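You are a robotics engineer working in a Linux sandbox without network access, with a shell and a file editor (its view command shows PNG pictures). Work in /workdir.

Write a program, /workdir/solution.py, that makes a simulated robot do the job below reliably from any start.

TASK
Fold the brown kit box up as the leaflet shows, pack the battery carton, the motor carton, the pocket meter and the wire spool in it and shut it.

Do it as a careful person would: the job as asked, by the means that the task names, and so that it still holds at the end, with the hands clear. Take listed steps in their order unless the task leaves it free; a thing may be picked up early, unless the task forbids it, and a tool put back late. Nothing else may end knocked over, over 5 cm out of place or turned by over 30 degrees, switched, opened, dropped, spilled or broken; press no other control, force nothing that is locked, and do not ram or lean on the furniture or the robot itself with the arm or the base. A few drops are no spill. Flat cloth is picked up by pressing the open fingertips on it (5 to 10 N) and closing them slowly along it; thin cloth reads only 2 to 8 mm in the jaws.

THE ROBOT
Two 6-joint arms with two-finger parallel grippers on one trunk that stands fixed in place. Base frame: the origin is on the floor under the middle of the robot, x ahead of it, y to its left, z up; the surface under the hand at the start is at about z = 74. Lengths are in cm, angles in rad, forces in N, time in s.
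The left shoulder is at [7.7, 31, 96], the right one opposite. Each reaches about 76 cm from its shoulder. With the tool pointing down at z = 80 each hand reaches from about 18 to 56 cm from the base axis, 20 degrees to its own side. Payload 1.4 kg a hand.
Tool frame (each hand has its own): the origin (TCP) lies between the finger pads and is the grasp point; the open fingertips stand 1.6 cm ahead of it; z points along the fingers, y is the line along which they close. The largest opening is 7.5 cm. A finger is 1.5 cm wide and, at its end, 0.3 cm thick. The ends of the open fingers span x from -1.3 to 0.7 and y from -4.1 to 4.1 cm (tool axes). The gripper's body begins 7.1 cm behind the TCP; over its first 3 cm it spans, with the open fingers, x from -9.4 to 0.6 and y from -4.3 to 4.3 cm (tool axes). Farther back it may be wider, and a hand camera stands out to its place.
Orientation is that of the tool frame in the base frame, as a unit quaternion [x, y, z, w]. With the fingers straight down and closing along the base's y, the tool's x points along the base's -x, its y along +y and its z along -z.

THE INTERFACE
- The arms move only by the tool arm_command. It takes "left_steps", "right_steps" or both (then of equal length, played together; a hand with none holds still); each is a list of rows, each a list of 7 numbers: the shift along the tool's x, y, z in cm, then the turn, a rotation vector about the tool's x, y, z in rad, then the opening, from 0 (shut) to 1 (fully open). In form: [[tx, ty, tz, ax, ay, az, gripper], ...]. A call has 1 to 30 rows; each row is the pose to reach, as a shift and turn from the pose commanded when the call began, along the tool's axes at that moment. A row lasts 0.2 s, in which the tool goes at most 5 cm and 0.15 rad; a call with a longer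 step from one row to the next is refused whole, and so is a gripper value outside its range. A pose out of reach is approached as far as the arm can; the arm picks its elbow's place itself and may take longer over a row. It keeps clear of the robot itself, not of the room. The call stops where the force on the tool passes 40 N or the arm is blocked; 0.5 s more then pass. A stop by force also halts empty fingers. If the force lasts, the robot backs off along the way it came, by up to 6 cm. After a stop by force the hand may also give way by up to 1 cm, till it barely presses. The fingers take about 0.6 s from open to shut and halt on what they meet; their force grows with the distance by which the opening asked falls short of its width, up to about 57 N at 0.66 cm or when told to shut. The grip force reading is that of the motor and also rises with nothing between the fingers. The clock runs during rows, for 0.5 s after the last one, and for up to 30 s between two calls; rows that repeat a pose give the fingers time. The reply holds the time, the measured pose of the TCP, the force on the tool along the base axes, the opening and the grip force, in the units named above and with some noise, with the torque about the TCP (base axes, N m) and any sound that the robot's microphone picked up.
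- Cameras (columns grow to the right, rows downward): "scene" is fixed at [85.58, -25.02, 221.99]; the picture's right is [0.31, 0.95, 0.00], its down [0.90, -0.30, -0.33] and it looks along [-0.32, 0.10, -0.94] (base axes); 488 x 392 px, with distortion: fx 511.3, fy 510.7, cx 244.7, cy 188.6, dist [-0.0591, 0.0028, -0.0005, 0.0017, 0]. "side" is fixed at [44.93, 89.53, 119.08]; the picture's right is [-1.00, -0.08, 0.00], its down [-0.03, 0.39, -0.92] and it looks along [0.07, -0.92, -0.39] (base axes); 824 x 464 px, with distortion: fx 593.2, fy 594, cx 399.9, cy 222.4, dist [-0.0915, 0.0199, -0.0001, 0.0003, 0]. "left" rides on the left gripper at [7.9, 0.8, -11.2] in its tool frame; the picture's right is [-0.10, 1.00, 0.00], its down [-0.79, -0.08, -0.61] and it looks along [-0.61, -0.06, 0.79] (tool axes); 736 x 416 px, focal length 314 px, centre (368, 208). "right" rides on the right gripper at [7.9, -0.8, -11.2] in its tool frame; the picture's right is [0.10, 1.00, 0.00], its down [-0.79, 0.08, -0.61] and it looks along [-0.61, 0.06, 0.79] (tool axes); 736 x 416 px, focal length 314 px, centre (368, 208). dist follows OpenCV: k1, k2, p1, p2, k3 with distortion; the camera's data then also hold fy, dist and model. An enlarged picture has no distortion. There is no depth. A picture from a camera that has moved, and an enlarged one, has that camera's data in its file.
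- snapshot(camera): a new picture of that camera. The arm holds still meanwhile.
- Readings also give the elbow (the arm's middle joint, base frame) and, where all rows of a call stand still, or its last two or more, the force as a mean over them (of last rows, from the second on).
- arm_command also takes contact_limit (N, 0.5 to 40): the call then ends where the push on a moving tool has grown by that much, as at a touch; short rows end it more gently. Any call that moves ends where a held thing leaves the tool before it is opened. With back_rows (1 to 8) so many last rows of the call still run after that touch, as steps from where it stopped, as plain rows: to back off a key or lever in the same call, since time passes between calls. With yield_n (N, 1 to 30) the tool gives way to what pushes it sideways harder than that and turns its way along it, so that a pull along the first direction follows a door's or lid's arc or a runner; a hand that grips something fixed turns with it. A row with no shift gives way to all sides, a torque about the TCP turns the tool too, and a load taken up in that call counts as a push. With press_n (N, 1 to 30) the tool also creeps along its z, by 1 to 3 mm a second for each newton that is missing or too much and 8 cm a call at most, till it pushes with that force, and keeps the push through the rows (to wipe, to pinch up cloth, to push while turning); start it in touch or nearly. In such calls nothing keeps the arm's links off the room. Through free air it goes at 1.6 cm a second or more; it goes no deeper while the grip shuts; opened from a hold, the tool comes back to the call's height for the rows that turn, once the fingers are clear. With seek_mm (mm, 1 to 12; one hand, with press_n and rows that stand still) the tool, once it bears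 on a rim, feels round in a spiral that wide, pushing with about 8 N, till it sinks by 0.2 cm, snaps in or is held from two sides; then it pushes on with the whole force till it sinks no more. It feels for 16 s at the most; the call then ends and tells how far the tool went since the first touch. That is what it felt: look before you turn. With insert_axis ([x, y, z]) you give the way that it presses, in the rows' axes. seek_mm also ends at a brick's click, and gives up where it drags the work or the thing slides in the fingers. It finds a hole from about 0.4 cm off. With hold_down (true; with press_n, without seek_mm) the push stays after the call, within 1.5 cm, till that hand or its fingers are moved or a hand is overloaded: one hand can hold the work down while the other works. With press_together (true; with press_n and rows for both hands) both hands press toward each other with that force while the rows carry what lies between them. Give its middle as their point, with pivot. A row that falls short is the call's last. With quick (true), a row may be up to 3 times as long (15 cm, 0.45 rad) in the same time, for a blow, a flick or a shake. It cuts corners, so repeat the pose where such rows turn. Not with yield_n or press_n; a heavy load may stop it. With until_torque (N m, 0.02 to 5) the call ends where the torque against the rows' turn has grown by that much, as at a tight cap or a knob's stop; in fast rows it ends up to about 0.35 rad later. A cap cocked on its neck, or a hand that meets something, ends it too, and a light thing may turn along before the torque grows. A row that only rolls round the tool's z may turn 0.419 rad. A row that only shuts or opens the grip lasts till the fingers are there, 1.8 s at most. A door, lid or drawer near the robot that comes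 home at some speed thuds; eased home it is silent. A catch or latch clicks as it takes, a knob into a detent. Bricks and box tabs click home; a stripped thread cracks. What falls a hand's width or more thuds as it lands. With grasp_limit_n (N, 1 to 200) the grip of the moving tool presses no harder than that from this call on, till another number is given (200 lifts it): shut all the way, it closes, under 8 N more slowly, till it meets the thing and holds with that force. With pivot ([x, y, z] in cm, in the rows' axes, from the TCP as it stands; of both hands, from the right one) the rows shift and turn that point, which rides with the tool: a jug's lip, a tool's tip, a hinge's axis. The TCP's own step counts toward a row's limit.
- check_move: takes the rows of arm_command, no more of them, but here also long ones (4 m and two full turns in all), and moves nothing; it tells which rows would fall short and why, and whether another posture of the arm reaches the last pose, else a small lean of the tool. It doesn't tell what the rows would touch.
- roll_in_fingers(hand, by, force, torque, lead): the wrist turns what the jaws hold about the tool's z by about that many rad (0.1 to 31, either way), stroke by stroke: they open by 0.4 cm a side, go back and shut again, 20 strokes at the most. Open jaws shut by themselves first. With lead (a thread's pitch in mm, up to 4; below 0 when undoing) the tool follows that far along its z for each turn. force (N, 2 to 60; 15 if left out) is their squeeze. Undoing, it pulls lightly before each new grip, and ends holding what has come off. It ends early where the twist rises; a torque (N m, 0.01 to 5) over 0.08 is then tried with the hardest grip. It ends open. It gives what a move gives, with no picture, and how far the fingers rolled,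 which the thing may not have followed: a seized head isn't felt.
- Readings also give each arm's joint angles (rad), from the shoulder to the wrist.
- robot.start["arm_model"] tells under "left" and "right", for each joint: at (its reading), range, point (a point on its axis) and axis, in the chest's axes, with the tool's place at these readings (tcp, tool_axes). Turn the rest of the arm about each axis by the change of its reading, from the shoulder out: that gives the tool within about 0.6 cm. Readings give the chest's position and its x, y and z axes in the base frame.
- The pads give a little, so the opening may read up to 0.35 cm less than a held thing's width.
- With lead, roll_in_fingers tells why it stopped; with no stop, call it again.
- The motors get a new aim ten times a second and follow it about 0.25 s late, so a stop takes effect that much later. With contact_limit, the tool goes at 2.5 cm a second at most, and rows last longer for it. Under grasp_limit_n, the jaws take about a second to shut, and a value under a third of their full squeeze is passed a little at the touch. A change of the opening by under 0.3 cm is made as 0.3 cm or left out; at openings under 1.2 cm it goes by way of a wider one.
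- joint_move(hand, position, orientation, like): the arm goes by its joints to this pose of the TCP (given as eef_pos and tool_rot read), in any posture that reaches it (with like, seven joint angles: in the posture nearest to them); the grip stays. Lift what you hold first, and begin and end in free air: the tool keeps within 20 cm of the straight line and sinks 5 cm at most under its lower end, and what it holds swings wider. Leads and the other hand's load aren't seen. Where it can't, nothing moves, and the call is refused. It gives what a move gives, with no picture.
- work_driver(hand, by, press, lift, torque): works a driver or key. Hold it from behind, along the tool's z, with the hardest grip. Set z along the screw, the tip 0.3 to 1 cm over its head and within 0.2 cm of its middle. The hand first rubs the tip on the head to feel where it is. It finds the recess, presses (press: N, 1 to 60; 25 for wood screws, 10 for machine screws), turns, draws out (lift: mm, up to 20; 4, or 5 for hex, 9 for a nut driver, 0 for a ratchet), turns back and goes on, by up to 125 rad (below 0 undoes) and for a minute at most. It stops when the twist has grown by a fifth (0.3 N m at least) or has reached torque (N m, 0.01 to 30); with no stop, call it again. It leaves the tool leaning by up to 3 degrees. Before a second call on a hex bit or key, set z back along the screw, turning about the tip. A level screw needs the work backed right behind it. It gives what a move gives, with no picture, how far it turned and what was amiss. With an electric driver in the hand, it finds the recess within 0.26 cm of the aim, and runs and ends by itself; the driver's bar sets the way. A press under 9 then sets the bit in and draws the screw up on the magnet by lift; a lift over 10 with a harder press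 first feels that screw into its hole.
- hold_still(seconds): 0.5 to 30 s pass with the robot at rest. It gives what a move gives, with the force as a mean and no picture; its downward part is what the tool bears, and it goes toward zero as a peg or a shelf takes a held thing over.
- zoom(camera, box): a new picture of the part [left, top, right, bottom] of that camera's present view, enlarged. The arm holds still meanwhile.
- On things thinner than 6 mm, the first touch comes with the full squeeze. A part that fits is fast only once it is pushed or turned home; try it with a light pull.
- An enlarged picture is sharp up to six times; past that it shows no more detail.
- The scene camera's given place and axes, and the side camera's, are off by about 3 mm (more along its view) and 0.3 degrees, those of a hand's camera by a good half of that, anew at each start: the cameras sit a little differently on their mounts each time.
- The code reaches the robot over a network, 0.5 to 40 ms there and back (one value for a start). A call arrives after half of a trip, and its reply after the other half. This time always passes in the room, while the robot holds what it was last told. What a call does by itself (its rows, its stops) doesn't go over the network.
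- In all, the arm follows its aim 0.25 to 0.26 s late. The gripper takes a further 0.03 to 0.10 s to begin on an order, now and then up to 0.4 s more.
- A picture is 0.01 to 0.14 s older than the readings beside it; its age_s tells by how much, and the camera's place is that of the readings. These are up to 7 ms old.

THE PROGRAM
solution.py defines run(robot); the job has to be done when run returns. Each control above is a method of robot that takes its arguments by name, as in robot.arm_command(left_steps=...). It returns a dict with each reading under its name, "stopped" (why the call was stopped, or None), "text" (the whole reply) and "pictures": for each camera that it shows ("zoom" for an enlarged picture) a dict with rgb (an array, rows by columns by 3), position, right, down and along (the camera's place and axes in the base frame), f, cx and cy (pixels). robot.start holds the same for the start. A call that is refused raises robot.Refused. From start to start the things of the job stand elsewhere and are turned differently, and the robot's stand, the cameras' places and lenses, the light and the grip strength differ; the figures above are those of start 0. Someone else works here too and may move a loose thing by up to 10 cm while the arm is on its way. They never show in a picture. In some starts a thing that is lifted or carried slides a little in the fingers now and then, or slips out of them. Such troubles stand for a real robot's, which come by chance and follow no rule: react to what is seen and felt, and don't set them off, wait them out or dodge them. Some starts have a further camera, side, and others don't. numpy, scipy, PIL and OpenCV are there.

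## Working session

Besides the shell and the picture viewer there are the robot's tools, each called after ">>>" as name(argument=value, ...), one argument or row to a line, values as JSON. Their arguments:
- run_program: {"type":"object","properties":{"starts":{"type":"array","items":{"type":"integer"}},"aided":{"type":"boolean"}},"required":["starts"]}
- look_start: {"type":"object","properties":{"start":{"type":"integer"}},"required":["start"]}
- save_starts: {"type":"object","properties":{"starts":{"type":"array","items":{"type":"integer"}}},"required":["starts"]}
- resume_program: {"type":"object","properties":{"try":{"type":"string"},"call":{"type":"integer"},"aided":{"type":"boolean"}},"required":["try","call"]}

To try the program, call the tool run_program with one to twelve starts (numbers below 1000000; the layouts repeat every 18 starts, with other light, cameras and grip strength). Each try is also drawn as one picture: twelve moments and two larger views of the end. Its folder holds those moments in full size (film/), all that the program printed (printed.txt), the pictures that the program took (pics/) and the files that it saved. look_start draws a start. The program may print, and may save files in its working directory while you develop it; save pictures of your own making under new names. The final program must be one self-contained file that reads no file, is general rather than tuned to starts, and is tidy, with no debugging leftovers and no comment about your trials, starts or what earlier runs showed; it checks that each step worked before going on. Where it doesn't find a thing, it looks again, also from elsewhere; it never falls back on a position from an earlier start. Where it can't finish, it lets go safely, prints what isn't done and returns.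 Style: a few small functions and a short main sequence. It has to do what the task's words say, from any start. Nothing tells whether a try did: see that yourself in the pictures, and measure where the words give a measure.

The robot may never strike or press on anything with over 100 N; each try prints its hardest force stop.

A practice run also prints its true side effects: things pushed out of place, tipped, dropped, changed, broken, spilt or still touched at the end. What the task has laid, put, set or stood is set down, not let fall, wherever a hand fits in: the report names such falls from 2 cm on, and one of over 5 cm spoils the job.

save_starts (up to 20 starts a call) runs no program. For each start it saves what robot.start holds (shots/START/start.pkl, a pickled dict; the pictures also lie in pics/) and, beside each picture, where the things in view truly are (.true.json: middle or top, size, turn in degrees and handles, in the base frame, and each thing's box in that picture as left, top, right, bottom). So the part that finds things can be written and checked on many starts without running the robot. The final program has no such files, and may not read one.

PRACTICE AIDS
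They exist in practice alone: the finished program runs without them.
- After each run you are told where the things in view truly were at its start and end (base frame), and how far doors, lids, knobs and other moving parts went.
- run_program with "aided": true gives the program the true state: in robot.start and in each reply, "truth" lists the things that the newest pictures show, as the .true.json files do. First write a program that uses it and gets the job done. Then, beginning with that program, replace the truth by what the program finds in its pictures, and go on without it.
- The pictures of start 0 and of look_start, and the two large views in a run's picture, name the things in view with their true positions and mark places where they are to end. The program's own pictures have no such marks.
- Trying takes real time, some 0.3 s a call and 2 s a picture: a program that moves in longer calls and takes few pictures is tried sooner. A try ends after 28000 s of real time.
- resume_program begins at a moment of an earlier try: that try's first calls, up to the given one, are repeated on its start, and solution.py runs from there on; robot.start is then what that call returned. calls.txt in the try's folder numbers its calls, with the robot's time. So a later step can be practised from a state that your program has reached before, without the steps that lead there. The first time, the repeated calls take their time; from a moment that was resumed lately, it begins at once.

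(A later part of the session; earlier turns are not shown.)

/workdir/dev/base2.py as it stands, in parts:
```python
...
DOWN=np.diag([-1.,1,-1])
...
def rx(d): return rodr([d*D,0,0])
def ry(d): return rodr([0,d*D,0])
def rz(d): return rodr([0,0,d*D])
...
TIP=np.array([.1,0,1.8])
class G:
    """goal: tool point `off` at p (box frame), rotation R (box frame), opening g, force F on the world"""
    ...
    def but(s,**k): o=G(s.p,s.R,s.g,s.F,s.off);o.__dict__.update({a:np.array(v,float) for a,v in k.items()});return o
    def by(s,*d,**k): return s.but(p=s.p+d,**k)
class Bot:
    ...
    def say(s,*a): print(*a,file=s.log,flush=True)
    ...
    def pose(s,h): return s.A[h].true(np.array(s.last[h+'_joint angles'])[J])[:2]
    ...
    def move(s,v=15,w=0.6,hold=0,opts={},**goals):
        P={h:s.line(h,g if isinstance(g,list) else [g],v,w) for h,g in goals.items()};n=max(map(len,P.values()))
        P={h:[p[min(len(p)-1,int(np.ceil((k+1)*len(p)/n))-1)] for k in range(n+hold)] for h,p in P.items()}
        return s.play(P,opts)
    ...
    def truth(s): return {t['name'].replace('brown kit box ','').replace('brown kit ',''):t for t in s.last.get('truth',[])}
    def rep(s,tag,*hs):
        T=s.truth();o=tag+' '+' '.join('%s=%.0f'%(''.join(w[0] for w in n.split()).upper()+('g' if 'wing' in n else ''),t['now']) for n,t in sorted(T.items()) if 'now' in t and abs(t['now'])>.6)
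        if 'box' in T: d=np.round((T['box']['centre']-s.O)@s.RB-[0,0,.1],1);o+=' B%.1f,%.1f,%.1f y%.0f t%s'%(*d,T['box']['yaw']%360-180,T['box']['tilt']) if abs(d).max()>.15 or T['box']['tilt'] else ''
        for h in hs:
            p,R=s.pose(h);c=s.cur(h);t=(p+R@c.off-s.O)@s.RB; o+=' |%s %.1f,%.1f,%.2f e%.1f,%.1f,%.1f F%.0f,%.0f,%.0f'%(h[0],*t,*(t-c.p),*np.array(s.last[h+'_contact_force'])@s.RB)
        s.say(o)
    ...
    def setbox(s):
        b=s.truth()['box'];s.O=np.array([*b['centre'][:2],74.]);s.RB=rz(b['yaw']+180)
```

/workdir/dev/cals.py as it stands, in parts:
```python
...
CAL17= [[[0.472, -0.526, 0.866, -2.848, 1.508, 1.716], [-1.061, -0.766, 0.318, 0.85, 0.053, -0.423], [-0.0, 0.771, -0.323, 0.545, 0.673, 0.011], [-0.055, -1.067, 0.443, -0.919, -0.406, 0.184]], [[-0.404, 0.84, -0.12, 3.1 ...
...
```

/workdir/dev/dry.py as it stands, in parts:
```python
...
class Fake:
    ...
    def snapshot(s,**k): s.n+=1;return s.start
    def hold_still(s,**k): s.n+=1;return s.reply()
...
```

>>> run_program(
  starts=[17],
  aided=true,
)

```text
start 17: the program ran to its end; ended at 61 s after 32 calls; force stops 0; side effects: kit box is still touched; picture: runs/014_start17/film.png
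truly, at the start (base frame, cm): brown kit box middle [40.8, 5.0, 74.1], turned -178.0 degrees; battery carton middle [63.6, 24.4, 74.8], turned -121.0 degrees; brown kit box inside top [40.9, 4.9, 74.3], turned -178.0 degrees; motor carton middle [29.4, 28.1, 75.1], turned -89.0 degrees; pocket meter middle [60.7, 7.6, 75.0], turned 176.0 degrees; wire spool middle [37.8, 31.6, 75.0], turned 59.0 degrees; brown kit box right back ear middle [30.1, -6.8, 74.1], turned to 0.0 degrees (shut 90.0, open 0.0); brown kit box right side middle [29.8, 4.7, 74.1], turned to 0.0 degrees (shut 90.0, open 0.0); brown kit box right front ear middle [29.5, 16.5, 74.1], turned to -0.0 degrees (shut 90.0, open 0.0); brown kit box inner wall middle [40.4, 22.0, 74.1], turned to 0.0 degrees (shut 90.0, open 0.0); brown kit box wall top middle [40.5, 19.3, 74.1], turned to -0.0 degrees (shut 90.0, open 0.0); brown kit box front wall middle [40.5, 16.6, 74.1], turned to -0.0 degrees (shut 90.0, open 0.0); brown kit box back wall middle [41.2, -6.5, 74.1], turned to -0.0 degrees (shut 90.0, open 0.0); brown kit box right lid wing middle [31.4, -18.2, 74.1], turned to 0.0 degrees (shut 90.0, open 0.0); brown kit box lid middle [41.5, -17.6, 74.1], turned to 0.0 degrees (shut 90.0, open 0.0); brown kit box left front ear middle [51.6, 17.1, 74.1], turned to -0.0 degrees (shut 90.0, open 0.0)
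truly, at the end (base frame, cm): brown kit box middle [41.6, 4.6, 74.1], turned -173.0 degrees; battery carton middle [63.6, 24.4, 74.8], turned -121.0 degrees; brown kit box inside top [41.6, 4.4, 74.3], turned -173.0 degrees; motor carton middle [29.4, 28.1, 75.1], turned -89.0 degrees; pocket meter middle [60.7, 7.6, 75.0], turned 176.0 degrees; wire spool middle [37.8, 31.6, 75.0], turned 59.0 degrees; brown kit box front wall middle [40.2, 16.1, 74.2], turned to 0.1 degrees (shut 90.0, open 0.0); brown kit box right side middle [30.6, 3.3, 74.2], turned to -0.0 degrees (shut 90.0, open 0.0); brown kit box left front ear middle [51.2, 17.6, 74.2], turned to 0.1 degrees (shut 90.0, open 0.0); brown kit box wall top middle [39.9, 18.8, 74.2], turned to -0.0 degrees (shut 90.0, open 0.0); brown kit box left side middle [52.6, 5.9, 74.2], turned to 0.1 degrees (shut 90.0, open 0.0); brown kit box right back ear middle [32.0, -8.2, 74.2], turned to 0.0 degrees (shut 90.0, open 0.0); brown kit box inner wall middle [39.6, 21.5, 74.2], turned to -0.0 degrees (shut 90.0, open 0.0); brown kit box right front ear middle [29.2, 14.9, 74.2], turned to 0.0 degrees (shut 90.0, open 0.0); brown kit box back wall middle [43.0, -6.9, 74.2], turned to 0.0 degrees (shut 90.0, open 0.0); brown kit box left back ear middle [53.9, -5.5, 74.2], turned to 0.0 degrees (shut 90.0, open 0.0)
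truly, parts that move: brown kit box right back ear turns from 90 (shut) to 0 (open) degrees: 0 at the start, 0 to 0 on the way, 0 at the end; brown kit box right side turns from 90 (shut) to 0 (open) degrees: 0 at the start, 0 to 0.1 on the way, -0 at the end; brown kit box right front ear turns from 90 (shut) to 0 (open) degrees: -0 at the start, -0 to -0 on the way, 0 at the end; brown kit box inner wall turns from 90 (shut) to 0 (open) degrees: 0 at the start, 0 to 0 on the way, -0 at the end; brown kit box wall top turns from 90 (shut) to 0 (open) degrees: -0 at the start, -0 to -0 on the way, -0 at the end; brown kit box front wall turns from 90 (shut) to 0 (open) degrees: -0 at the start, -0 to 0.1 on the way, 0.1 at the end; brown kit box back wall turns from 90 (shut) to 0 (open) degrees: -0 at the start, -0 to -0 on the way, 0 at the end; brown kit box right lid wing turns from 90 (shut) to 0 (open) degrees: 0 at the start, 0 to 0 on the way, 0 at the end
```

```bash
cd /workdir; ./L
```

```text
/workdir/runs/014_start17
hold  |l 4.6,6.7,0.06 e-0.4,0.2,-0.4 F3,-2,16
  |r -14.4,-4.9,1.81 e0.0,0.1,0.2 F-0,1,2
  |r -14.6,-5.1,0.10 e-0.1,-0.1,-0.1 F-0,-0,2
touch  |r -13.3,-5.0,0.08 e-0.1,0.0,-0.1 F-1,-2,0
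push  B0.7,-0.4,-0.0 y6 t0 |r -11.9,-4.9,0.21 e1.2,0.1,0.1 F-4,-0,-0
z1.0  B0.8,-0.4,-0.0 y7 t0 |r -9.7,-4.2,1.35 e3.5,0.8,1.0 F-0,1,-1
z2.0  B0.8,-0.4,-0.0 y7 t0 |r -9.3,-3.8,2.11 e3.9,1.2,1.6 F-0,1,0
z3.0  B0.8,-0.4,-0.0 y7 t0 |r -9.1,-3.9,2.37 e4.1,1.1,1.6 F-1,-0,-1
z4.0  B0.8,-0.4,-0.0 y7 t0 |r -8.9,-3.8,2.85 e4.2,1.2,1.9 F-0,1,-2
z5.0  B0.8,-0.4,-0.0 y7 t0 |r -8.9,-3.8,3.12 e4.3,1.2,2.0 F-0,0,-1
z6.0  B0.8,-0.4,-0.0 y7 t0 |r -8.7,-3.7,3.56 e4.5,1.3,2.2 F0,1,-1
dn  B0.8,-0.4,-0.0 y7 t0 |r -11.8,-5.0,2.08 e0.2,-0.0,0.1 F0,1,2
x4.5  B0.8,-0.4,-0.0 y7 t0 |r -10.0,-4.9,2.13 e-0.1,0.1,0.2 F-2,-2,1
back  B0.8,-0.4,-0.0 y7 t0 |r -13.5,-5.2,0.76 e-0.1,-0.2,-0.2 F2,1,-1
x5.5  B0.8,-0.4,-0.0 y7 t0 |r -9.0,-4.9,2.11 e-0.0,0.1,0.2 F-1,-1,-0
back  B0.8,-0.4,-0.0 y7 t0 |r -13.4,-5.2,0.77 e0.0,-0.2,-0.2 F1,2,-1
shut  B0.8,-0.4,-0.0 y7 t0 |r -13.9,-5.0,2.79 e0.1,-0.0,-0.2 F2,5,-4
x-8.0  B0.8,-0.4,-0.0 y7 t0 |r -8.0,-4.9,3.18 e-0.0,0.1,0.2 F-1,-1,0
back  B0.8,-0.4,-0.0 y7 t0 |r -13.6,-5.0,2.84 e-0.1,-0.0,-0.2 F1,1,-0
x-7.0  B0.8,-0.4,-0.0 y7 t0 |r -7.0,-5.0,2.83 e-0.0,0.0,0.0 F-1,-2,-0
back  B0.8,-0.4,-0.0 y7 t0 |r -13.5,-5.2,2.88 e0.0,-0.2,-0.1 F1,1,-1
x-6.0  B0.8,-0.4,-0.0 y7 t0 |r -6.1,-5.1,2.22 e-0.1,-0.1,0.2 F-1,-1,1
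back  B0.8,-0.4,-0.0 y7 t0 |r -13.5,-5.2,2.79 e0.0,-0.2,-0.2 F2,1,-1
x-5.0  B0.8,-0.4,-0.0 y7 t0 |r -5.1,-5.0,1.09 e-0.1,0.0,0.1 F-1,-1,0
back  B0.8,-0.4,-0.0 y7 t0 |r -13.6,-5.1,2.78 e-0.1,-0.1,-0.2 F0,3,-1
10s  B0.8,-0.4,-0.0 y7 t0
```

```bash
cd /workdir; cat > dev/e9.py <<'E'
def run(robot):
    b=Bot(robot,CAL17); b.setbox()
    H=G((7,0,.35),rx(-25)@rz(90)@DOWN)
    e=-13.45;g=.8;P=G((e-1,0,.1),rx(20)@ry(-12)@rz(-90)@DOWN,g,off=(.1,-3.75*g,1.8))
    b.move(left=H.by(0,0,5),right=P.by(0,0,7))
    b.move(left=[H,H.but(F=(0,0,-20))],v=5,hold=1);b.rep('hold','left');b.setbox()
    def go(P,tag,v=2,**k):
        b.move(right=P,v=v,hold=1,**k); b.rep(tag,'right')
    b.move(right=P.by(0,0,1.5));b.move(right=P.but(F=(0,0,-2)),v=3);robot.snapshot(camera='scene');robot.snapshot(camera='right')
    go(P.by(1.1,0,0,F=(1,0,-2)),'touch')
    go(P.by(1.1,0,0,F=(6,0,-3)),'push',left=H.but(F=(-3,0,-20)))
    for z in(-1,1,2,3,4,5): go(P.by(1.1,0,.1*z,F=(6,0,z*.8)),'z%.1f'%z)
    robot.snapshot(camera='right')
    go(P.by(2.5,0,1.8),'dn',left=H.but(F=(0,0,-20)))
    for x in(4.5,5.5):
        go(P.by(x,0,1.8),'x%.1f'%x);go(P.by(1,0,.8),'back',5)
    robot.snapshot(camera='right')
    if b.truth()['right side']['now']<5: return
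    P=G((0,0,0),P.R);go(P.by(-14,0,3),'shut',8)
    for x,z in((-8,3),(-7,2.8),(-6,2),(-5,1)):
        go([P.by(-9,0,3),P.by(x,0,z)],'x%.1f'%x,4);go([P.by(-9,0,3),P.by(-13.5,0,3)],'back',5)
    robot.snapshot(camera='right')
    b.last=robot.hold_still(seconds=10);b.rep('10s')
E
sed -i 's/^    if b.truth().*return/    if b.truth()["right side"]["now"]<5 and not hasattr(robot,"G"): return/' dev/e9.py; ./mk e9
```

```text
Traceback (most recent call last):
  File "/workdir/dev/dry.py", line 49, in <module>
    try: ns['run'](F)
         ~~~~~~~~~^^^
  File "/workdir/solution.py", line 119, in run
    b.move(left=H.by(0,0,5),right=P.by(0,0,7))
    ~~~~~~^^^^^^^^^^^^^^^^^^^^^^^^^^^^^^^^^^^^
  File "/workdir/solution.py", line 76, in move
    return s.play(P,opts)
           ~~~~~~^^^^^^^^
  File "/workdir/solution.py", line 86, in play
    if e>.3: raise RuntimeError(f'IK short {h} {e:.2f} {A.q} at {g.p}')
             ^^^^^^^^^^^^^^^^^^^^^^^^^^^^^^^^^^^^^^^^^^^^^^^^^^^^^^^^^^
RuntimeError: IK short right 2.33 [0.8  0.31 2.14 0.4  1.42 2.04] at [-14.41  -1.54   8.84]

During handling of the above exception, another exception occurred:

Traceback (most recent call last):
  File "/workdir/dev/dry.py", line 52, in <module>
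    for i,n in enumerate('arm-arm plateL plateR tableL tableR'.split(),1): k=G[:,i].argmin();print(n,'min %.1f at call %d;'%(G[k,i],G[k,0]),'calls under:',G[G[:,i]<(1.5 if i<4 else .3),0].astype(int)[:12])
                                                                             ~^^^^^
IndexError: too many indices for array: array is 1-dimensional, but 2 were indexed
```

```bash
cd /workdir; sed -i 's/rx(-25)@rz(90)@DOWN)/rx(-35)@rz(-20)@DOWN)/; s/rx(20)@ry(-12)@rz(-90)@DOWN,g,off=(.1,-3.75\*g,1.8)/rx(25)@ry(-12)@rz(90)@DOWN,g,off=(.1,3.75*g,1.8)/' dev/e9.py; ./mk e9
```

```text
arm-arm min 4.3 at call 14; calls under: []
plateL min 13.7 at call 1; calls under: []
plateR min 3.3 at call 22; calls under: []
tableL min -5.5 at call 8; calls under: [ 2  3  4  7  8  9 10 11 12 13 14 16]
tableR min 1.8 at call 4; calls under: []
```

>>> run_program(
  starts=[17],
  aided=true,
)

```text
start 17: the program ran to its end; ended at 60 s after 32 calls; force stops 0; side effects: kit box is still touched; picture: runs/015_start17/film.png
truly, at the start (base frame, cm): brown kit box middle [40.8, 5.0, 74.1], turned -178.0 degrees; battery carton middle [63.6, 24.4, 74.8], turned -121.0 degrees; brown kit box inside top [40.9, 4.9, 74.3], turned -178.0 degrees; motor carton middle [29.4, 28.1, 75.1], turned -89.0 degrees; pocket meter middle [60.7, 7.6, 75.0], turned 176.0 degrees; wire spool middle [37.8, 31.6, 75.0], turned 59.0 degrees; brown kit box right back ear middle [30.1, -6.8, 74.1], turned to 0.0 degrees (shut 90.0, open 0.0); brown kit box right side middle [29.8, 4.7, 74.1], turned to 0.0 degrees (shut 90.0, open 0.0); brown kit box right front ear middle [29.5, 16.5, 74.1], turned to -0.0 degrees (shut 90.0, open 0.0); brown kit box inner wall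 middle [40.4, 22.0, 74.1], turned to 0.0 degrees (shut 90.0, open 0.0); brown kit box wall top middle [40.5, 19.3, 74.1], turned to -0.0 degrees (shut 90.0, open 0.0); brown kit box front wall middle [40.5, 16.6, 74.1], turned to -0.0 degrees (shut 90.0, open 0.0); brown kit box back wall middle [41.2, -6.5, 74.1], turned to -0.0 degrees (shut 90.0, open 0.0); brown kit box right lid wing middle [31.4, -18.2, 74.1], turned to 0.0 degrees (shut 90.0, open 0.0); brown kit box lid middle [41.5, -17.6, 74.1], turned to 0.0 degrees (shut 90.0, open 0.0); brown kit box left front ear middle [51.6, 17.1, 74.1], turned to -0.0 degrees (shut 90.0, open 0.0)
truly, at the end (base frame, cm): brown kit box middle [40.8, 5.0, 74.1], turned -178.0 degrees; battery carton middle [63.6, 24.4, 74.8], turned -121.0 degrees; brown kit box inside top [40.8, 4.9, 74.3], turned -178.0 degrees; motor carton middle [29.4, 28.1, 75.1], turned -89.0 degrees; pocket meter middle [60.7, 7.6, 75.0], turned 176.0 degrees; wire spool middle [37.8, 31.6, 75.0], turned 59.0 degrees; brown kit box left side middle [51.9, 5.3, 74.2], turned to 0.1 degrees (shut 90.0, open 0.0); brown kit box right side middle [29.8, 4.7, 74.2], turned to 0.0 degrees (shut 90.0, open 0.0); brown kit box left front ear middle [51.6, 17.1, 74.2], turned to 0.0 degrees (shut 90.0, open 0.0); brown kit box right back ear middle [30.1, -6.8, 74.2], turned to 0.1 degrees (shut 90.0, open 0.0); brown kit box front wall middle [40.5, 16.6, 74.2], turned to 0.0 degrees (shut 90.0, open 0.0); brown kit box left back ear middle [52.2, -6.2, 74.2], turned to 0.1 degrees (shut 90.0, open 0.0); brown kit box right front ear middle [29.5, 16.5, 74.2], turned to 0.0 degrees (shut 90.0, open 0.0); brown kit box back wall middle [41.2,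 -6.5, 74.1], turned to 0.1 degrees (shut 90.0, open 0.0); brown kit box wall top middle [40.4, 19.3, 74.2], turned to -0.0 degrees (shut 90.0, open 0.0); brown kit box inner wall middle [40.4, 22.0, 74.2], turned to -0.0 degrees (shut 90.0, open 0.0)
truly, parts that move: brown kit box right back ear turns from 90 (shut) to 0 (open) degrees: 0 at the start, 0 to 0.1 on the way, 0.1 at the end; brown kit box right side turns from 90 (shut) to 0 (open) degrees: 0 at the start, 0 to 0.1 on the way, 0 at the end; brown kit box right front ear turns from 90 (shut) to 0 (open) degrees: -0 at the start, -0 to -0 on the way, 0 at the end; brown kit box inner wall turns from 90 (shut) to 0 (open) degrees: 0 at the start, 0 to 0 on the way, -0 at the end; brown kit box wall top turns from 90 (shut) to 0 (open) degrees: -0 at the start, -0 to -0 on the way, -0 at the end; brown kit box front wall turns from 90 (shut) to 0 (open) degrees: -0 at the start, -0 to -0 on the way, 0 at the end; brown kit box back wall turns from 90 (shut) to 0 (open) degrees: -0 at the start, -0 to 0.1 on the way, 0.1 at the end; brown kit box right lid wing turns from 90 (shut) to 0 (open) degrees: 0 at the start, 0 to 0 on the way, 0 at the end
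```

```bash
cd /workdir; ./L
```

```text
/workdir/runs/015_start17
hold  |l 6.7,0.2,-0.18 e-0.3,0.2,-0.5 F-1,-1,18
touch  |r -14.4,-0.4,0.25 e-1.1,-0.4,0.2 F-4,-1,6
push  |r -12.9,-0.3,0.24 e0.4,-0.3,0.1 F-6,-1,3
z-1.0  |r -12.9,-0.1,0.28 e0.4,-0.1,0.3 F-7,-2,2
z1.0  |r -12.9,0.1,0.34 e0.5,0.1,0.1 F-6,0,-3
z2.0  |r -12.9,0.4,0.51 e0.5,0.4,0.2 F-6,-1,-2
z3.0  |r -9.1,1.6,2.60 e4.2,1.6,2.2 F1,1,-0
z4.0  |r -8.7,1.8,2.91 e4.7,1.8,2.4 F1,1,-0
z5.0  |r -8.4,2.3,3.51 e5.0,2.3,2.9 F2,1,-1
dn  |r -11.9,0.1,2.01 e0.1,0.1,0.1 F-1,-3,2
x4.5  |r -9.9,0.1,2.02 e0.1,0.1,0.1 F-0,-1,1
back  |r -13.4,-0.2,0.66 e0.0,-0.2,-0.2 F1,1,-0
x5.5  |r -8.9,0.0,2.02 e0.1,0.0,0.1 F-2,-0,1
back  |r -13.5,-0.1,0.69 e-0.0,-0.1,-0.2 F2,1,-2
shut  |r -13.8,0.1,2.82 e0.2,0.1,-0.2 F1,1,-1
x-8.0  |r -8.0,0.0,3.16 e-0.0,0.0,0.2 F1,1,1
back  |r -13.3,-0.2,2.77 e0.2,-0.2,-0.2 F1,1,-1
x-7.0  |r -7.0,0.0,2.98 e-0.0,0.0,0.2 F-0,-2,-0
back  |r -13.6,-0.1,2.82 e-0.1,-0.1,-0.2 F1,-1,0
x-6.0  |r -6.0,0.1,2.03 e0.0,0.1,0.0 F-0,-1,-0
back  |r -13.5,-0.2,2.78 e0.0,-0.2,-0.2 F1,1,-1
x-5.0  |r -5.0,-0.0,1.21 e-0.0,-0.0,0.2 F-2,-0,-0
back  |r -13.5,-0.2,2.80 e0.0,-0.2,-0.2 F0,0,-1
10s 
```

```bash
cd /workdir; cat > dev/e10.py <<'E'
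def run(robot):
    b=Bot(robot,CAL17); b.setbox()
    H=G((0,-25,.35),rx(-38)@rz(-20)@DOWN)
    e=-35.25;g=.7
    b.move(right=G((0,e-6,10),rx(30)@DOWN,g))
    b.move(left=H.by(0,0,5))
    b.move(left=[H,H.but(F=(0,0,-20))],v=5,hold=1);b.rep('hold','left');b.setbox();robot.snapshot(camera='scene')
    for a,F,g in((15,6,.7),(30,6,.7),(45,6,.7),(45,6,0),(55,6,0),(65,6,0),(55,3,.7),(55,6,.7),(65,3,.7),(65,6,.7)):
        P=G((0,e,.15+.3*np.sin(a*D)),rx(a)@DOWN,g,off=(.1,-3.75*g,1.8))
        b.move(right=[P.by(0,-1,2.5),P.by(0,-.5,.5)]);b.move(right=[P.by(0,-.5,0,F=(0,0,-1)),P.by(0,0,0,F=(0,2,-1))],v=2,hold=1)
        b.move(right=P.but(F=(0,F,-1)),left=H.but(F=(0,-F/2,-20)),hold=2);b.rep('a%d F%d g%.1f'%(a,F,g),'right')
        for z in(1,2,3,4,6):
            b.move(right=P.by(0,0,.05*z,F=(0,F,.6*z)),hold=1)
            t=b.pose('right');t=(t[0]+t[1]@P.off-b.O)@b.RB;T=b.truth()
            print(end='');b.log.write(' (%.2f %.2f %.1f)'%(t[1]-e,t[2],T['lid flap']['now']))
            if t[1]>e+1.3 or T['lid flap']['now']>8: break
        b.say('')
        b.move(right=[P.by(0,-1,1),P.by(0,-1,3.5)],left=H.but(F=(0,0,-20)))
        if b.truth()['lid flap']['now']>1:
            b.rep('rest');Q=G((0,e+1,0),P.R,g,off=P.off);b.move(right=[Q.by(0,0,4),Q.by(0,0,.5,F=(0,0,-6)),Q.by(0,0,3)],v=6);b.rep('flat')
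E
./mk e10
```

```text
arm-arm min 5.0 at call 7; calls under: []
plateL min 8.3 at call 7; calls under: []
plateR min 10.8 at call 1; calls under: []
tableL min -9.2 at call 3; calls under: [3 5 6 7 8]
tableR min 2.0 at call 6; calls under: []Traceback (most recent call last):
  File "/workdir/dev/dry.py", line 49, in <module>
    try: ns['run'](F)
         ~~~~~~~~~^^^
  File "/workdir/solution.py", line 129, in run
    print(end='');b.log.write(' (%.2f %.2f %.1f)'%(t[1]-e,t[2],T['lid flap']['now']))
                                                               ~^^^^^^^^^^^^
KeyError: 'lid flap'
```

```bash
cd /workdir; python3 - <<'E'
s=open('dev/base2.py').read()
s=s.replace("    def rep(s,tag","    def ang(s,n): return s.truth().get(n,{'now':-9})['now']\n    def rep(s,tag")
open('dev/base2.py','w').write(s)
s=open('dev/e10.py').read()
s=s.replace("T['lid flap']['now']","b.ang('lid flap')").replace("b.truth()['lid flap']['now']","b.ang('lid flap')").replace("G((0,e-6,10)","G((0,e-10,10)")
open('dev/e10.py','w').write(s)
E
./mk e10
```

```text
arm-arm min 5.0 at call 7; calls under: []
plateL min 8.3 at call 7; calls under: []
plateR min 10.7 at call 1; calls under: []
tableL min -9.2 at call 3; calls under: [ 3  5  6  7  8  9 10 11 12 13 14 15]
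tableR min 0.8 at call 26; calls under: []Traceback (most recent call last):
  File "/workdir/dev/dry.py", line 49, in <module>
    try: ns['run'](F)
         ~~~~~~~~~^^^
  File "/workdir/solution.py", line 125, in run
    b.move(right=[P.by(0,-1,2.5),P.by(0,-.5,.5)]);b.move(right=[P.by(0,-.5,0,F=(0,0,-1)),P.by(0,0,0,F=(0,2,-1))],v=2,hold=1)
    ~~~~~~^^^^^^^^^^^^^^^^^^^^^^^^^^^^^^^^^^^^^^^
  File "/workdir/solution.py", line 76, in move
    return s.play(P,opts)
           ~~~~~~^^^^^^^^
  File "/workdir/solution.py", line 86, in play
    if e>.3: raise RuntimeError(f'IK short {h} {e:.2f} {A.q} at {g.p}')
             ^^^^^^^^^^^^^^^^^^^^^^^^^^^^^^^^^^^^^^^^^^^^^^^^^^^^^^^^^^
RuntimeError: IK short right 3.38 [-0.42  1.36  0.93  1.52  0.58 -0.86] at [  0.   -36.25   2.92]
```

```bash
cd /workdir; sed -i 's/((15,6,.7),.*:$/((15,6,.7),(30,6,.7),(45,6,.7),(30,6,0),(45,6,0),(55,6,0),(55,3,.7),(55,6,.7),(55,10,.7),(30,10,.7)):/' dev/e10.py; ./mk e10
```

```text
arm-arm min 4.8 at call 53; calls under: []
plateL min 8.3 at call 48; calls under: []
plateR min 10.7 at call 1; calls under: []
tableL min -9.2 at call 3; calls under: [ 3  5  6  7  8  9 10 11 12 13 14 15]
tableR min 0.8 at call 36; calls under: []
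```

>>> run_program(
  starts=[17],
  aided=true,
)

```text
start 17: the program crashed; ended at 11 s after 3 calls; force stops 0; side effects: kit box lid is still touched; picture: runs/016_start17/film.png
truly, at the start (base frame, cm): brown kit box middle [40.8, 5.0, 74.1], turned -178.0 degrees; battery carton middle [63.6, 24.4, 74.8], turned -121.0 degrees; brown kit box inside top [40.9, 4.9, 74.3], turned -178.0 degrees; motor carton middle [29.4, 28.1, 75.1], turned -89.0 degrees; pocket meter middle [60.7, 7.6, 75.0], turned 176.0 degrees; wire spool middle [37.8, 31.6, 75.0], turned 59.0 degrees; brown kit box right back ear middle [30.1, -6.8, 74.1], turned to 0.0 degrees (shut 90.0, open 0.0); brown kit box right side middle [29.8, 4.7, 74.1], turned to 0.0 degrees (shut 90.0, open 0.0); brown kit box right front ear middle [29.5, 16.5, 74.1], turned to -0.0 degrees (shut 90.0, open 0.0); brown kit box inner wall middle [40.4, 22.0, 74.1], turned to 0.0 degrees (shut 90.0, open 0.0); brown kit box wall top middle [40.5, 19.3, 74.1], turned to -0.0 degrees (shut 90.0, open 0.0); brown kit box front wall middle [40.5, 16.6, 74.1], turned to -0.0 degrees (shut 90.0, open 0.0); brown kit box back wall middle [41.2, -6.5, 74.1], turned to -0.0 degrees (shut 90.0, open 0.0); brown kit box right lid wing middle [31.4, -18.2, 74.1], turned to 0.0 degrees (shut 90.0, open 0.0); brown kit box lid middle [41.5, -17.6, 74.1], turned to 0.0 degrees (shut 90.0, open 0.0); brown kit box left front ear middle [51.6, 17.1, 74.1], turned to -0.0 degrees (shut 90.0, open 0.0)
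truly, at the end (base frame, cm): brown kit box middle [40.8, 5.0, 74.1], turned -178.0 degrees; battery carton middle [63.6, 24.4, 74.8], turned -121.0 degrees; brown kit box inside top [40.8, 4.8, 74.3], turned -178.0 degrees; motor carton middle [29.4, 28.1, 75.1], turned -89.0 degrees; pocket meter middle [60.7, 7.6, 75.0], turned 176.0 degrees; wire spool middle [37.8, 31.6, 75.0], turned 59.0 degrees; brown kit box lid middle [41.4, -17.6, 74.1], turned to 0.0 degrees (shut 90.0, open 0.0); brown kit box lid flap middle [41.7, -28.2, 74.2], turned to 0.1 degrees (shut 90.0, open 0.0); brown kit box right lid wing middle [31.4, -18.2, 74.2], turned to 0.1 degrees (shut 90.0, open 0.0); brown kit box left lid wing middle [51.5, -17.7, 74.2], turned to 0.1 degrees (shut 90.0, open 0.0); brown kit box back wall middle [41.1, -6.6, 74.1], turned to -0.0 degrees (shut 90.0, open 0.0); brown kit box right back ear middle [30.1, -6.8, 74.2], turned to 0.0 degrees (shut 90.0, open 0.0); brown kit box left back ear middle [52.2, -6.3, 74.2], turned to 0.0 degrees (shut 90.0, open 0.0); brown kit box right side middle [29.8, 4.7, 74.1], turned to 0.0 degrees (shut 90.0, open 0.0); brown kit box left side middle [51.9, 5.3, 74.1], turned to -0.0 degrees (shut 90.0, open 0.0); leaflet middle [72.2, -22.8, 87.3], turned -110.0 degrees
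truly, parts that move: brown kit box right back ear turns from 90 (shut) to 0 (open) degrees: 0 at the start, 0 to 0 on the way, 0 at the end; brown kit box right side turns from 90 (shut) to 0 (open) degrees: 0 at the start, 0 to 0 on the way, 0 at the end; brown kit box right front ear turns from 90 (shut) to 0 (open) degrees: -0 at the start, -0 to -0 on the way, -0 at the end; brown kit box inner wall turns from 90 (shut) to 0 (open) degrees: 0 at the start, 0 to 0 on the way, 0 at the end; brown kit box wall top turns from 90 (shut) to 0 (open) degrees: -0 at the start, -0 to -0 on the way, -0 at the end; brown kit box front wall turns from 90 (shut) to 0 (open) degrees: -0 at the start, -0 to -0 on the way, -0 at the end; brown kit box back wall turns from 90 (shut) to 0 (open) degrees: -0 at the start, -0 to -0 on the way, -0 at the end; brown kit box right lid wing turns from 90 (shut) to 0 (open) degrees: 0 at the start, 0 to 0.1 on the way, 0.1 at the end
Traceback (most recent call last):
  File "solution.py", line 122, in run
    b.move(left=[H,H.but(F=(0,0,-20))],v=5,hold=1);b.rep('hold','left');b.setbox();robot.snapshot(camera='scene')
    ~~~~~~^^^^^^^^^^^^^^^^^^^^^^^^^^^^^^^^^^^^^^^^
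  File "solution.py", line 76, in move
    return s.play(P,opts)
           ~~~~~~^^^^^^^^
  File "solution.py", line 95, in play
    if not opts: raise RuntimeError('short')
                 ^^^^^^^^^^^^^^^^^^^^^^^^^^^
RuntimeError: short
```

```bash
cd /workdir; ./L
```

```text
/workdir/runs/016_start17
!! ['stops so far: 1', 'stopped in row 12 (left hand): the arm was blocked (hand on something outside); the commanded pose is now the measured one'] stopped in row 12 (left hand): the arm was blocked (hand on something outside); the commanded pose is now the measured one
           ~~~~~~^^^^^^^^
  File "solution.py", line 95, in play
    if not opts: raise RuntimeError('short')
                 ^^^^^^^^^^^^^^^^^^^^^^^^^^^
RuntimeError: short
```

```bash
cd /workdir; sed -i 's/-20))/-13))/g; s/F=(0,-F\/2,-13)/F=(0,-F*.7,-13)/' dev/e10.py; grep -n "H.but" dev/e10.py; ./mk e10
```

```text
7:    b.move(left=[H,H.but(F=(0,0,-13))],v=5,hold=1);b.rep('hold','left');b.setbox();robot.snapshot(camera='scene')
11:        b.move(right=P.but(F=(0,F,-1)),left=H.but(F=(0,-F*.7,-13)),hold=2);b.rep('a%d F%d g%.1f'%(a,F,g),'right')
18:        b.move(right=[P.by(0,-1,1),P.by(0,-1,3.5)],left=H.but(F=(0,0,-13)))
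arm-arm min 1.0 at call 54; calls under: [53 54]
plateL min 9.3 at call 48; calls under: []
plateR min 10.7 at call 1; calls under: []
tableL min -5.3 at call 3; calls under: [ 3  5  6  7  8  9 10 11 12 13 14 15]
tableR min 0.8 at call 36; calls under: []
```

>>> run_program(
  starts=[17],
  aided=true,
)

```text
start 17: the program ran to its end; ended at 88 s after 69 calls; force stops 0; side effects: kit box lid is still touched; picture: runs/017_start17/film.png
truly, at the start (base frame, cm): brown kit box middle [40.8, 5.0, 74.1], turned -178.0 degrees; battery carton middle [63.6, 24.4, 74.8], turned -121.0 degrees; brown kit box inside top [40.9, 4.9, 74.3], turned -178.0 degrees; motor carton middle [29.4, 28.1, 75.1], turned -89.0 degrees; pocket meter middle [60.7, 7.6, 75.0], turned 176.0 degrees; wire spool middle [37.8, 31.6, 75.0], turned 59.0 degrees; brown kit box right back ear middle [30.1, -6.8, 74.1], turned to 0.0 degrees (shut 90.0, open 0.0); brown kit box right side middle [29.8, 4.7, 74.1], turned to 0.0 degrees (shut 90.0, open 0.0); brown kit box right front ear middle [29.5, 16.5, 74.1], turned to -0.0 degrees (shut 90.0, open 0.0); brown kit box inner wall middle [40.4, 22.0, 74.1], turned to 0.0 degrees (shut 90.0, open 0.0); brown kit box wall top middle [40.5, 19.3, 74.1], turned to -0.0 degrees (shut 90.0, open 0.0); brown kit box front wall middle [40.5, 16.6, 74.1], turned to -0.0 degrees (shut 90.0, open 0.0); brown kit box back wall middle [41.2, -6.5, 74.1], turned to -0.0 degrees (shut 90.0, open 0.0); brown kit box right lid wing middle [31.4, -18.2, 74.1], turned to 0.0 degrees (shut 90.0, open 0.0); brown kit box lid middle [41.5, -17.6, 74.1], turned to 0.0 degrees (shut 90.0, open 0.0); brown kit box left front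 ear middle [51.6, 17.1, 74.1], turned to -0.0 degrees (shut 90.0, open 0.0)
truly, at the end (base frame, cm): brown kit box middle [40.8, 4.8, 74.2], turned -179.0 degrees; battery carton middle [63.6, 24.4, 74.8], turned -121.0 degrees; brown kit box inside top [40.8, 4.6, 74.3], turned -179.0 degrees; motor carton middle [29.4, 28.1, 75.1], turned -89.0 degrees; pocket meter middle [60.7, 7.6, 75.0], turned 176.0 degrees; wire spool middle [37.8, 31.6, 75.0], turned 59.0 degrees; brown kit box lid middle [41.4, -17.8, 74.1], turned to 0.1 degrees (shut 90.0, open 0.0); brown kit box lid flap middle [41.7, -28.4, 74.1], turned to 0.1 degrees (shut 90.0, open 0.0); brown kit box left lid wing middle [51.5, -17.9, 74.1], turned to 0.1 degrees (shut 90.0, open 0.0); brown kit box right lid wing middle [31.4, -18.4, 74.1], turned to 0.1 degrees (shut 90.0, open 0.0); brown kit box back wall middle [41.1, -6.8, 74.2], turned to -0.1 degrees (shut 90.0, open 0.0); brown kit box left back ear middle [52.2, -6.5, 74.2], turned to -0.0 degrees (shut 90.0, open 0.0); brown kit box right back ear middle [30.1, -7.0, 74.2], turned to 0.0 degrees (shut 90.0, open 0.0); brown kit box left side middle [51.9, 5.1, 74.2], turned to -0.0 degrees (shut 90.0, open 0.0); brown kit box right side middle [29.8, 4.5, 74.2], turned to 0.0 degrees (shut 90.0, open 0.0); leaflet middle [72.2, -22.8, 87.3], turned -110.0 degrees
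truly, parts that move: brown kit box right back ear turns from 90 (shut) to 0 (open) degrees: 0 at the start, 0 to 0 on the way, 0 at the end; brown kit box right side turns from 90 (shut) to 0 (open) degrees: 0 at the start, 0 to 0 on the way, 0 at the end; brown kit box right front ear turns from 90 (shut) to 0 (open) degrees: -0 at the start, -0 to -0 on the way, -0 at the end; brown kit box inner wall turns from 90 (shut) to 0 (open) degrees: 0 at the start, 0 to 0 on the way, 0 at the end; brown kit box wall top turns from 90 (shut) to 0 (open) degrees: -0 at the start, -0 to -0 on the way, -0 at the end; brown kit box front wall turns from 90 (shut) to 0 (open) degrees: -0 at the start, -0 to -0 on the way, -0 at the end; brown kit box back wall turns from 90 (shut) to 0 (open) degrees: -0 at the start, -0.1 to -0 on the way, -0.1 at the end; brown kit box right lid wing turns from 90 (shut) to 0 (open) degrees: 0 at the start, 0 to 0.1 on the way, 0.1 at the end
```

```bash
cd /workdir; ./L
```

```text
/workdir/runs/017_start17
hold  |l -0.3,-24.7,-0.02 e-0.3,0.3,-0.4 F-1,2,12
a15 F6 g0.7  |r -0.0,-34.9,0.21 e-0.0,0.4,-0.0 F2,-7,0
 (0.40 0.28 0.1) (2.67 0.69 0.0)
a30 F6 g0.7  |r -0.0,-34.8,0.20 e-0.0,0.4,-0.1 F2,-7,-1
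 (2.51 1.06 0.0)
a45 F6 g0.7  |r -0.1,-33.4,0.91 e-0.1,1.8,0.5 F0,1,0
 (2.62 1.42 0.0)
a30 F6 g0.0  |r -0.5,-33.0,0.91 e-0.5,2.2,0.6 F4,-2,-1
 (2.68 1.27 0.0)
a45 F6 g0.0  |r -0.4,-33.3,1.00 e-0.4,1.9,0.6 F0,-1,0
 (2.37 1.46 0.1)
a55 F6 g0.0  |r -0.0,-34.9,0.35 e-0.0,0.3,-0.1 F1,-5,-0
 (0.39 0.59 2.9) (0.43 0.67 4.7) (0.43 0.83 6.2) (0.47 0.88 8.1)
a55 F3 g0.7  |r 0.0,-34.9,0.38 e0.0,0.3,-0.0 F1,-2,0
 (0.35 0.52 2.2) (1.24 1.40 1.2) (1.29 1.60 1.2) (1.38 1.77 1.2)
rest LF=1
flat LF=1
a55 F6 g0.7 LF=1 |r -0.0,-34.8,0.45 e-0.0,0.4,0.1 F-2,-3,1
 (0.46 0.55 2.7) (0.47 0.67 3.0) (0.44 0.84 5.8) (0.53 0.93 7.4) (2.53 2.84 0.0)
a55 F10 g0.7  |r -0.0,-34.6,0.52 e-0.0,0.6,0.1 F-2,-6,1
 (0.62 0.66 1.6) (0.66 0.95 5.4) (0.64 0.96 5.8) (0.66 1.15 8.3)
a30 F10 g0.7  |r -0.1,-34.7,0.28 e-0.1,0.6,-0.0 F1,-10,0
 (4.22 1.48 0.0)
```

```bash
cd /workdir; cat > dev/e11.py <<'E'
def run(robot):
    b=Bot(robot,CAL17); b.setbox()
    H=G((0,-20,.35),rx(-38)@rz(-20)@DOWN)
    e=-35.25;g=.7
    b.move(right=G((0,e-10,10),rx(30)@DOWN,g))
    b.move(left=H.by(0,0,5))
    b.move(left=[H,H.but(F=(0,0,-13))],v=5,hold=1);b.setbox();robot.snapshot(camera='scene')
    def tr(P,F,tag,back=True):
        b.move(right=[P.by(0,-1,2.5),P.by(0,-.5,.5)]);b.move(right=[P.by(0,-.5,0,F=(0,0,-1)),P.by(0,0,0,F=(0,2,-1))],v=2,hold=1)
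        b.move(right=P.but(F=(0,F,-1)),left=H.but(F=(0,-F*.7,-13)),hold=2);b.rep(tag,'right')
        for z in(.5,1,1.5,2,3,4):
            b.move(right=P.by(0,0,.1*z,F=(0,F,.5*z)),hold=1)
            t=b.pose('right');t=(t[0]+t[1]@P.off-b.O)@b.RB
            b.log.write(' (%.2f %.2f %.1f %.1f)'%(t[1]-e,t[2],b.ang('lid flap'),b.ang('lid')))
            if t[1]>e+1. or b.ang('lid flap')>6: break
        b.say('')
        if back: b.move(right=[P.by(0,-1,1),P.by(0,-1,3.5)],left=H.but(F=(0,0,-13)))
    for a,F in((6,2.5),(6,5),(15,2.5)):
        tr(G((0,e,.15+.3*np.sin(a*D)),rx(a)@DOWN,1,off=(.1,-3.75,1.8)),F,'a%d F%.1f'%(a,F))
    for a in(0,-15):
        tr(G((3,e,.15),rx(a)@rz(-90)@DOWN,0.2,off=(.6,0,1.8)),4,'straight%d'%a) if a==0 else 0
    a=56;P=G((0,e,.15+.3*np.sin(a*D)),rx(a)@DOWN,g,off=(.1,-3.75*g,1.8))
    b.move(right=P.by(0,-3,8));b.move(left=H.by(0,0,2));H=H.by(0,-5,0);b.move(left=[H.by(0,0,2),H,H.but(F=(0,0,-13))],v=5)
    tr(P,6,'a56',False)
    for t in(15,25,35):
        b.move(right=P.by(0,4*(1-np.cos(t*D)),4*np.sin(t*D),F=(0,4,1)),hold=1,v=3);b.rep('t%d'%t,'right')
    Q=P.but(p=(0,-31.3,0),R=rx(45)@DOWN)
    b.move(right=P.by(0,-1,.5),left=H.but(F=(0,0,-13)),v=4);b.rep('rel')
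    Q=Q.but(g=0,off=TIP);b.move(right=Q.by(0,-5,.7))
    pol=lambda t,r=2.8:Q.by(0,-r*np.cos(t*D)-.3*np.sin(t*D),.14+r*np.sin(t*D)-.3*np.cos(t*D))
    for t in(60,90,110,130,150,170):
        b.move(right=[pol(u) for u in range(20,t+1,10)],hold=2,v=6);b.rep('t%d'%t,'right')
        b.move(right=[pol(u) for u in range(t,19,-10)]+[Q.by(0,-5,1)],v=8);b.rep('rel')
    b.last=robot.hold_still(seconds=10);b.rep('10s');robot.snapshot(camera='right')
E
./mk e11
```

```text
arm-arm min 4.1 at call 12; calls under: []
plateL min 10.8 at call 2; calls under: []
plateR min 10.7 at call 1; calls under: []
tableL min -4.5 at call 3; calls under: [ 3  5  6  7  8  9 10 11 12 13 14 15]
tableR min 2.0 at call 12; calls under: []Traceback (most recent call last):
  File "/workdir/dev/dry.py", line 49, in <module>
    try: ns['run'](F)
         ~~~~~~~~~^^^
  File "/workdir/solution.py", line 138, in run
    b.move(right=P.by(0,-3,8));b.move(left=H.by(0,0,2));H=H.by(0,-5,0);b.move(left=[H.by(0,0,2),H,H.but(F=(0,0,-13))],v=5)
    ~~~~~~^^^^^^^^^^^^^^^^^^^^
  File "/workdir/solution.py", line 76, in move
    return s.play(P,opts)
           ~~~~~~^^^^^^^^
  File "/workdir/solution.py", line 86, in play
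    if e>.3: raise RuntimeError(f'IK short {h} {e:.2f} {A.q} at {g.p}')
             ^^^^^^^^^^^^^^^^^^^^^^^^^^^^^^^^^^^^^^^^^^^^^^^^^^^^^^^^^^
RuntimeError: IK short right 2.09 [-0.4   1.05  1.09  1.52  0.68 -0.69] at [  0.   -38.25   8.4 ]
```

```bash
cd /workdir; sed -i 's/b.move(right=P.by(0,-3,8));/b.move(right=P.by(0,-1,6,R=rx(30)@DOWN));/; s/a=56;/a=55;/' dev/e11.py; ./mk e11 2>&1 | tail -7
```

```text
arm-arm min 4.1 at call 12; calls under: []
plateL min 9.3 at call 30; calls under: []
plateR min 10.7 at call 1; calls under: []
tableL min -5.3 at call 27; calls under: [ 3  5  6  7  8  9 10 11 12 13 14 15]
tableR min 0.8 at call 29; calls under: []
```

>>> run_program(
  starts=[17],
  aided=true,
)

```text
start 17: the program ran to its end; ended at 123 s after 70 calls; force stops 0; side effects: kit box lid is still touched; picture: runs/018_start17/film.png
truly, at the start (base frame, cm): brown kit box middle [40.8, 5.0, 74.1], turned -178.0 degrees; battery carton middle [63.6, 24.4, 74.8], turned -121.0 degrees; brown kit box inside top [40.9, 4.9, 74.3], turned -178.0 degrees; motor carton middle [29.4, 28.1, 75.1], turned -89.0 degrees; pocket meter middle [60.7, 7.6, 75.0], turned 176.0 degrees; wire spool middle [37.8, 31.6, 75.0], turned 59.0 degrees; brown kit box right back ear middle [30.1, -6.8, 74.1], turned to 0.0 degrees (shut 90.0, open 0.0); brown kit box right side middle [29.8, 4.7, 74.1], turned to 0.0 degrees (shut 90.0, open 0.0); brown kit box right front ear middle [29.5, 16.5, 74.1], turned to -0.0 degrees (shut 90.0, open 0.0); brown kit box inner wall middle [40.4, 22.0, 74.1], turned to 0.0 degrees (shut 90.0, open 0.0); brown kit box wall top middle [40.5, 19.3, 74.1], turned to -0.0 degrees (shut 90.0, open 0.0); brown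 kit box front wall middle [40.5, 16.6, 74.1], turned to -0.0 degrees (shut 90.0, open 0.0); brown kit box back wall middle [41.2, -6.5, 74.1], turned to -0.0 degrees (shut 90.0, open 0.0); brown kit box right lid wing middle [31.4, -18.2, 74.1], turned to 0.0 degrees (shut 90.0, open 0.0); brown kit box lid middle [41.5, -17.6, 74.1], turned to 0.0 degrees (shut 90.0, open 0.0); brown kit box left front ear middle [51.6, 17.1, 74.1], turned to -0.0 degrees (shut 90.0, open 0.0)
truly, at the end (base frame, cm): brown kit box middle [40.8, 5.1, 74.2], turned -179.0 degrees; battery carton middle [63.6, 24.4, 74.8], turned -121.0 degrees; brown kit box inside top [40.8, 4.9, 74.3], turned -179.0 degrees; motor carton middle [29.4, 28.1, 75.1], turned -89.0 degrees; pocket meter middle [60.7, 7.6, 75.0], turned 176.0 degrees; wire spool middle [37.8, 31.6, 75.0], turned 59.0 degrees; brown kit box lid middle [41.4, -17.5, 74.1], turned to 0.0 degrees (shut 90.0, open 0.0); brown kit box lid flap middle [41.7, -28.1, 74.1], turned to 0.1 degrees (shut 90.0, open 0.0); brown kit box left lid wing middle [51.5, -17.6, 74.1], turned to 0.1 degrees (shut 90.0, open 0.0); brown kit box right lid wing middle [31.3, -18.1, 74.1], turned to 0.1 degrees (shut 90.0, open 0.0); brown kit box back wall middle [41.1, -6.5, 74.1], turned to -0.0 degrees (shut 90.0, open 0.0); brown kit box left back ear middle [52.1, -6.1, 74.2], turned to -0.0 degrees (shut 90.0, open 0.0); brown kit box right back ear middle [30.1, -6.7, 74.1], turned to 0.0 degrees (shut 90.0, open 0.0); brown kit box left side middle [51.9, 5.4, 74.2], turned to -0.0 degrees (shut 90.0, open 0.0); brown kit box right side middle [29.7, 4.8, 74.1], turned to 0.0 degrees (shut 90.0, open 0.0); leaflet middle [72.2, -22.8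, 87.3], turned -110.0 degrees
truly, parts that move: brown kit box right back ear turns from 90 (shut) to 0 (open) degrees: 0 at the start, 0 to 0 on the way, 0 at the end; brown kit box right side turns from 90 (shut) to 0 (open) degrees: 0 at the start, 0 to 0 on the way, 0 at the end; brown kit box right front ear turns from 90 (shut) to 0 (open) degrees: -0 at the start, -0 to -0 on the way, -0 at the end; brown kit box inner wall turns from 90 (shut) to 0 (open) degrees: 0 at the start, 0 to 0 on the way, 0 at the end; brown kit box wall top turns from 90 (shut) to 0 (open) degrees: -0 at the start, -0 to -0 on the way, -0 at the end; brown kit box front wall turns from 90 (shut) to 0 (open) degrees: -0 at the start, -0 to -0 on the way, 0 at the end; brown kit box back wall turns from 90 (shut) to 0 (open) degrees: -0 at the start, -0 to -0 on the way, -0 at the end; brown kit box right lid wing turns from 90 (shut) to 0 (open) degrees: 0 at the start, 0 to 0.1 on the way, 0.1 at the end
```

```bash
cd /workdir; ./L
```

```text
/workdir/runs/018_start17
a6 F2.5  |r 0.0,-35.0,0.03 e0.1,0.2,-0.1 F-0,-3,1
 (0.23 0.11 0.1 0.0) (0.23 0.17 1.2 0.0) (0.23 0.17 1.2 0.0) (0.22 0.18 1.2 0.0) (0.77 0.43 1.1 0.0) (0.80 0.56 1.1 0.0)
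a6 F5.0  |r -0.0,-35.0,0.06 e-0.0,0.3,-0.1 F-2,-5,0
 (0.33 0.09 0.8 0.0) (0.29 0.14 1.2 0.0) (0.29 0.14 1.2 0.0) (0.29 0.21 2.4 0.0) (0.29 0.25 3.1 0.0) (0.29 0.40 4.8 0.0)
a15 F2.5  |r 0.1,-34.8,0.33 e0.1,0.5,0.1 F1,-2,2
 (0.52 0.35 0.0 0.0) (0.83 0.43 0.0 0.0) (1.02 0.46 0.0 0.0)
straight0  |r 2.8,-35.0,0.16 e-0.2,0.3,0.0 F-2,-3,1
 (0.28 0.16 0.5 0.0) (0.27 0.25 0.6 0.0) (0.26 0.31 0.6 0.0) (1.83 0.69 0.6 0.0)
a56  |r -0.1,-34.7,0.53 e-0.1,0.6,0.1 F1,-5,-0
 (0.58 0.62 1.0 0.0) (0.58 0.62 1.0 0.0) (0.58 0.62 1.7 0.0) (0.61 0.92 5.5 0.0) (0.62 0.89 5.5 0.0) (0.61 1.06 7.5 0.0)
t15  |r -0.4,-33.8,2.07 e-0.4,1.3,0.6 F-2,1,-1
t25  |r -0.4,-33.4,2.88 e-0.4,1.5,0.8 F0,-1,-0
t35  |r -0.4,-32.9,3.53 e-0.4,1.6,0.8 F3,-2,-2
rel 
t60  |r -0.2,-33.1,2.30 e-0.2,-0.2,-0.1 F2,-1,-1
rel 
t90  |r -0.0,-31.8,2.78 e-0.0,-0.2,-0.2 F2,-1,-0
rel 
t110  |r -0.1,-30.7,2.69 e-0.1,-0.1,-0.2 F2,-1,-1
rel 
t130  |r -0.1,-29.9,2.33 e-0.1,-0.2,-0.1 F1,-1,-1
rel 
t150  |r 0.1,-29.3,1.93 e0.1,-0.3,0.1 F-0,-0,2
rel 
t170  |r 0.1,-28.8,1.16 e0.1,-0.2,0.2 F-0,0,1
rel 
10s 
```

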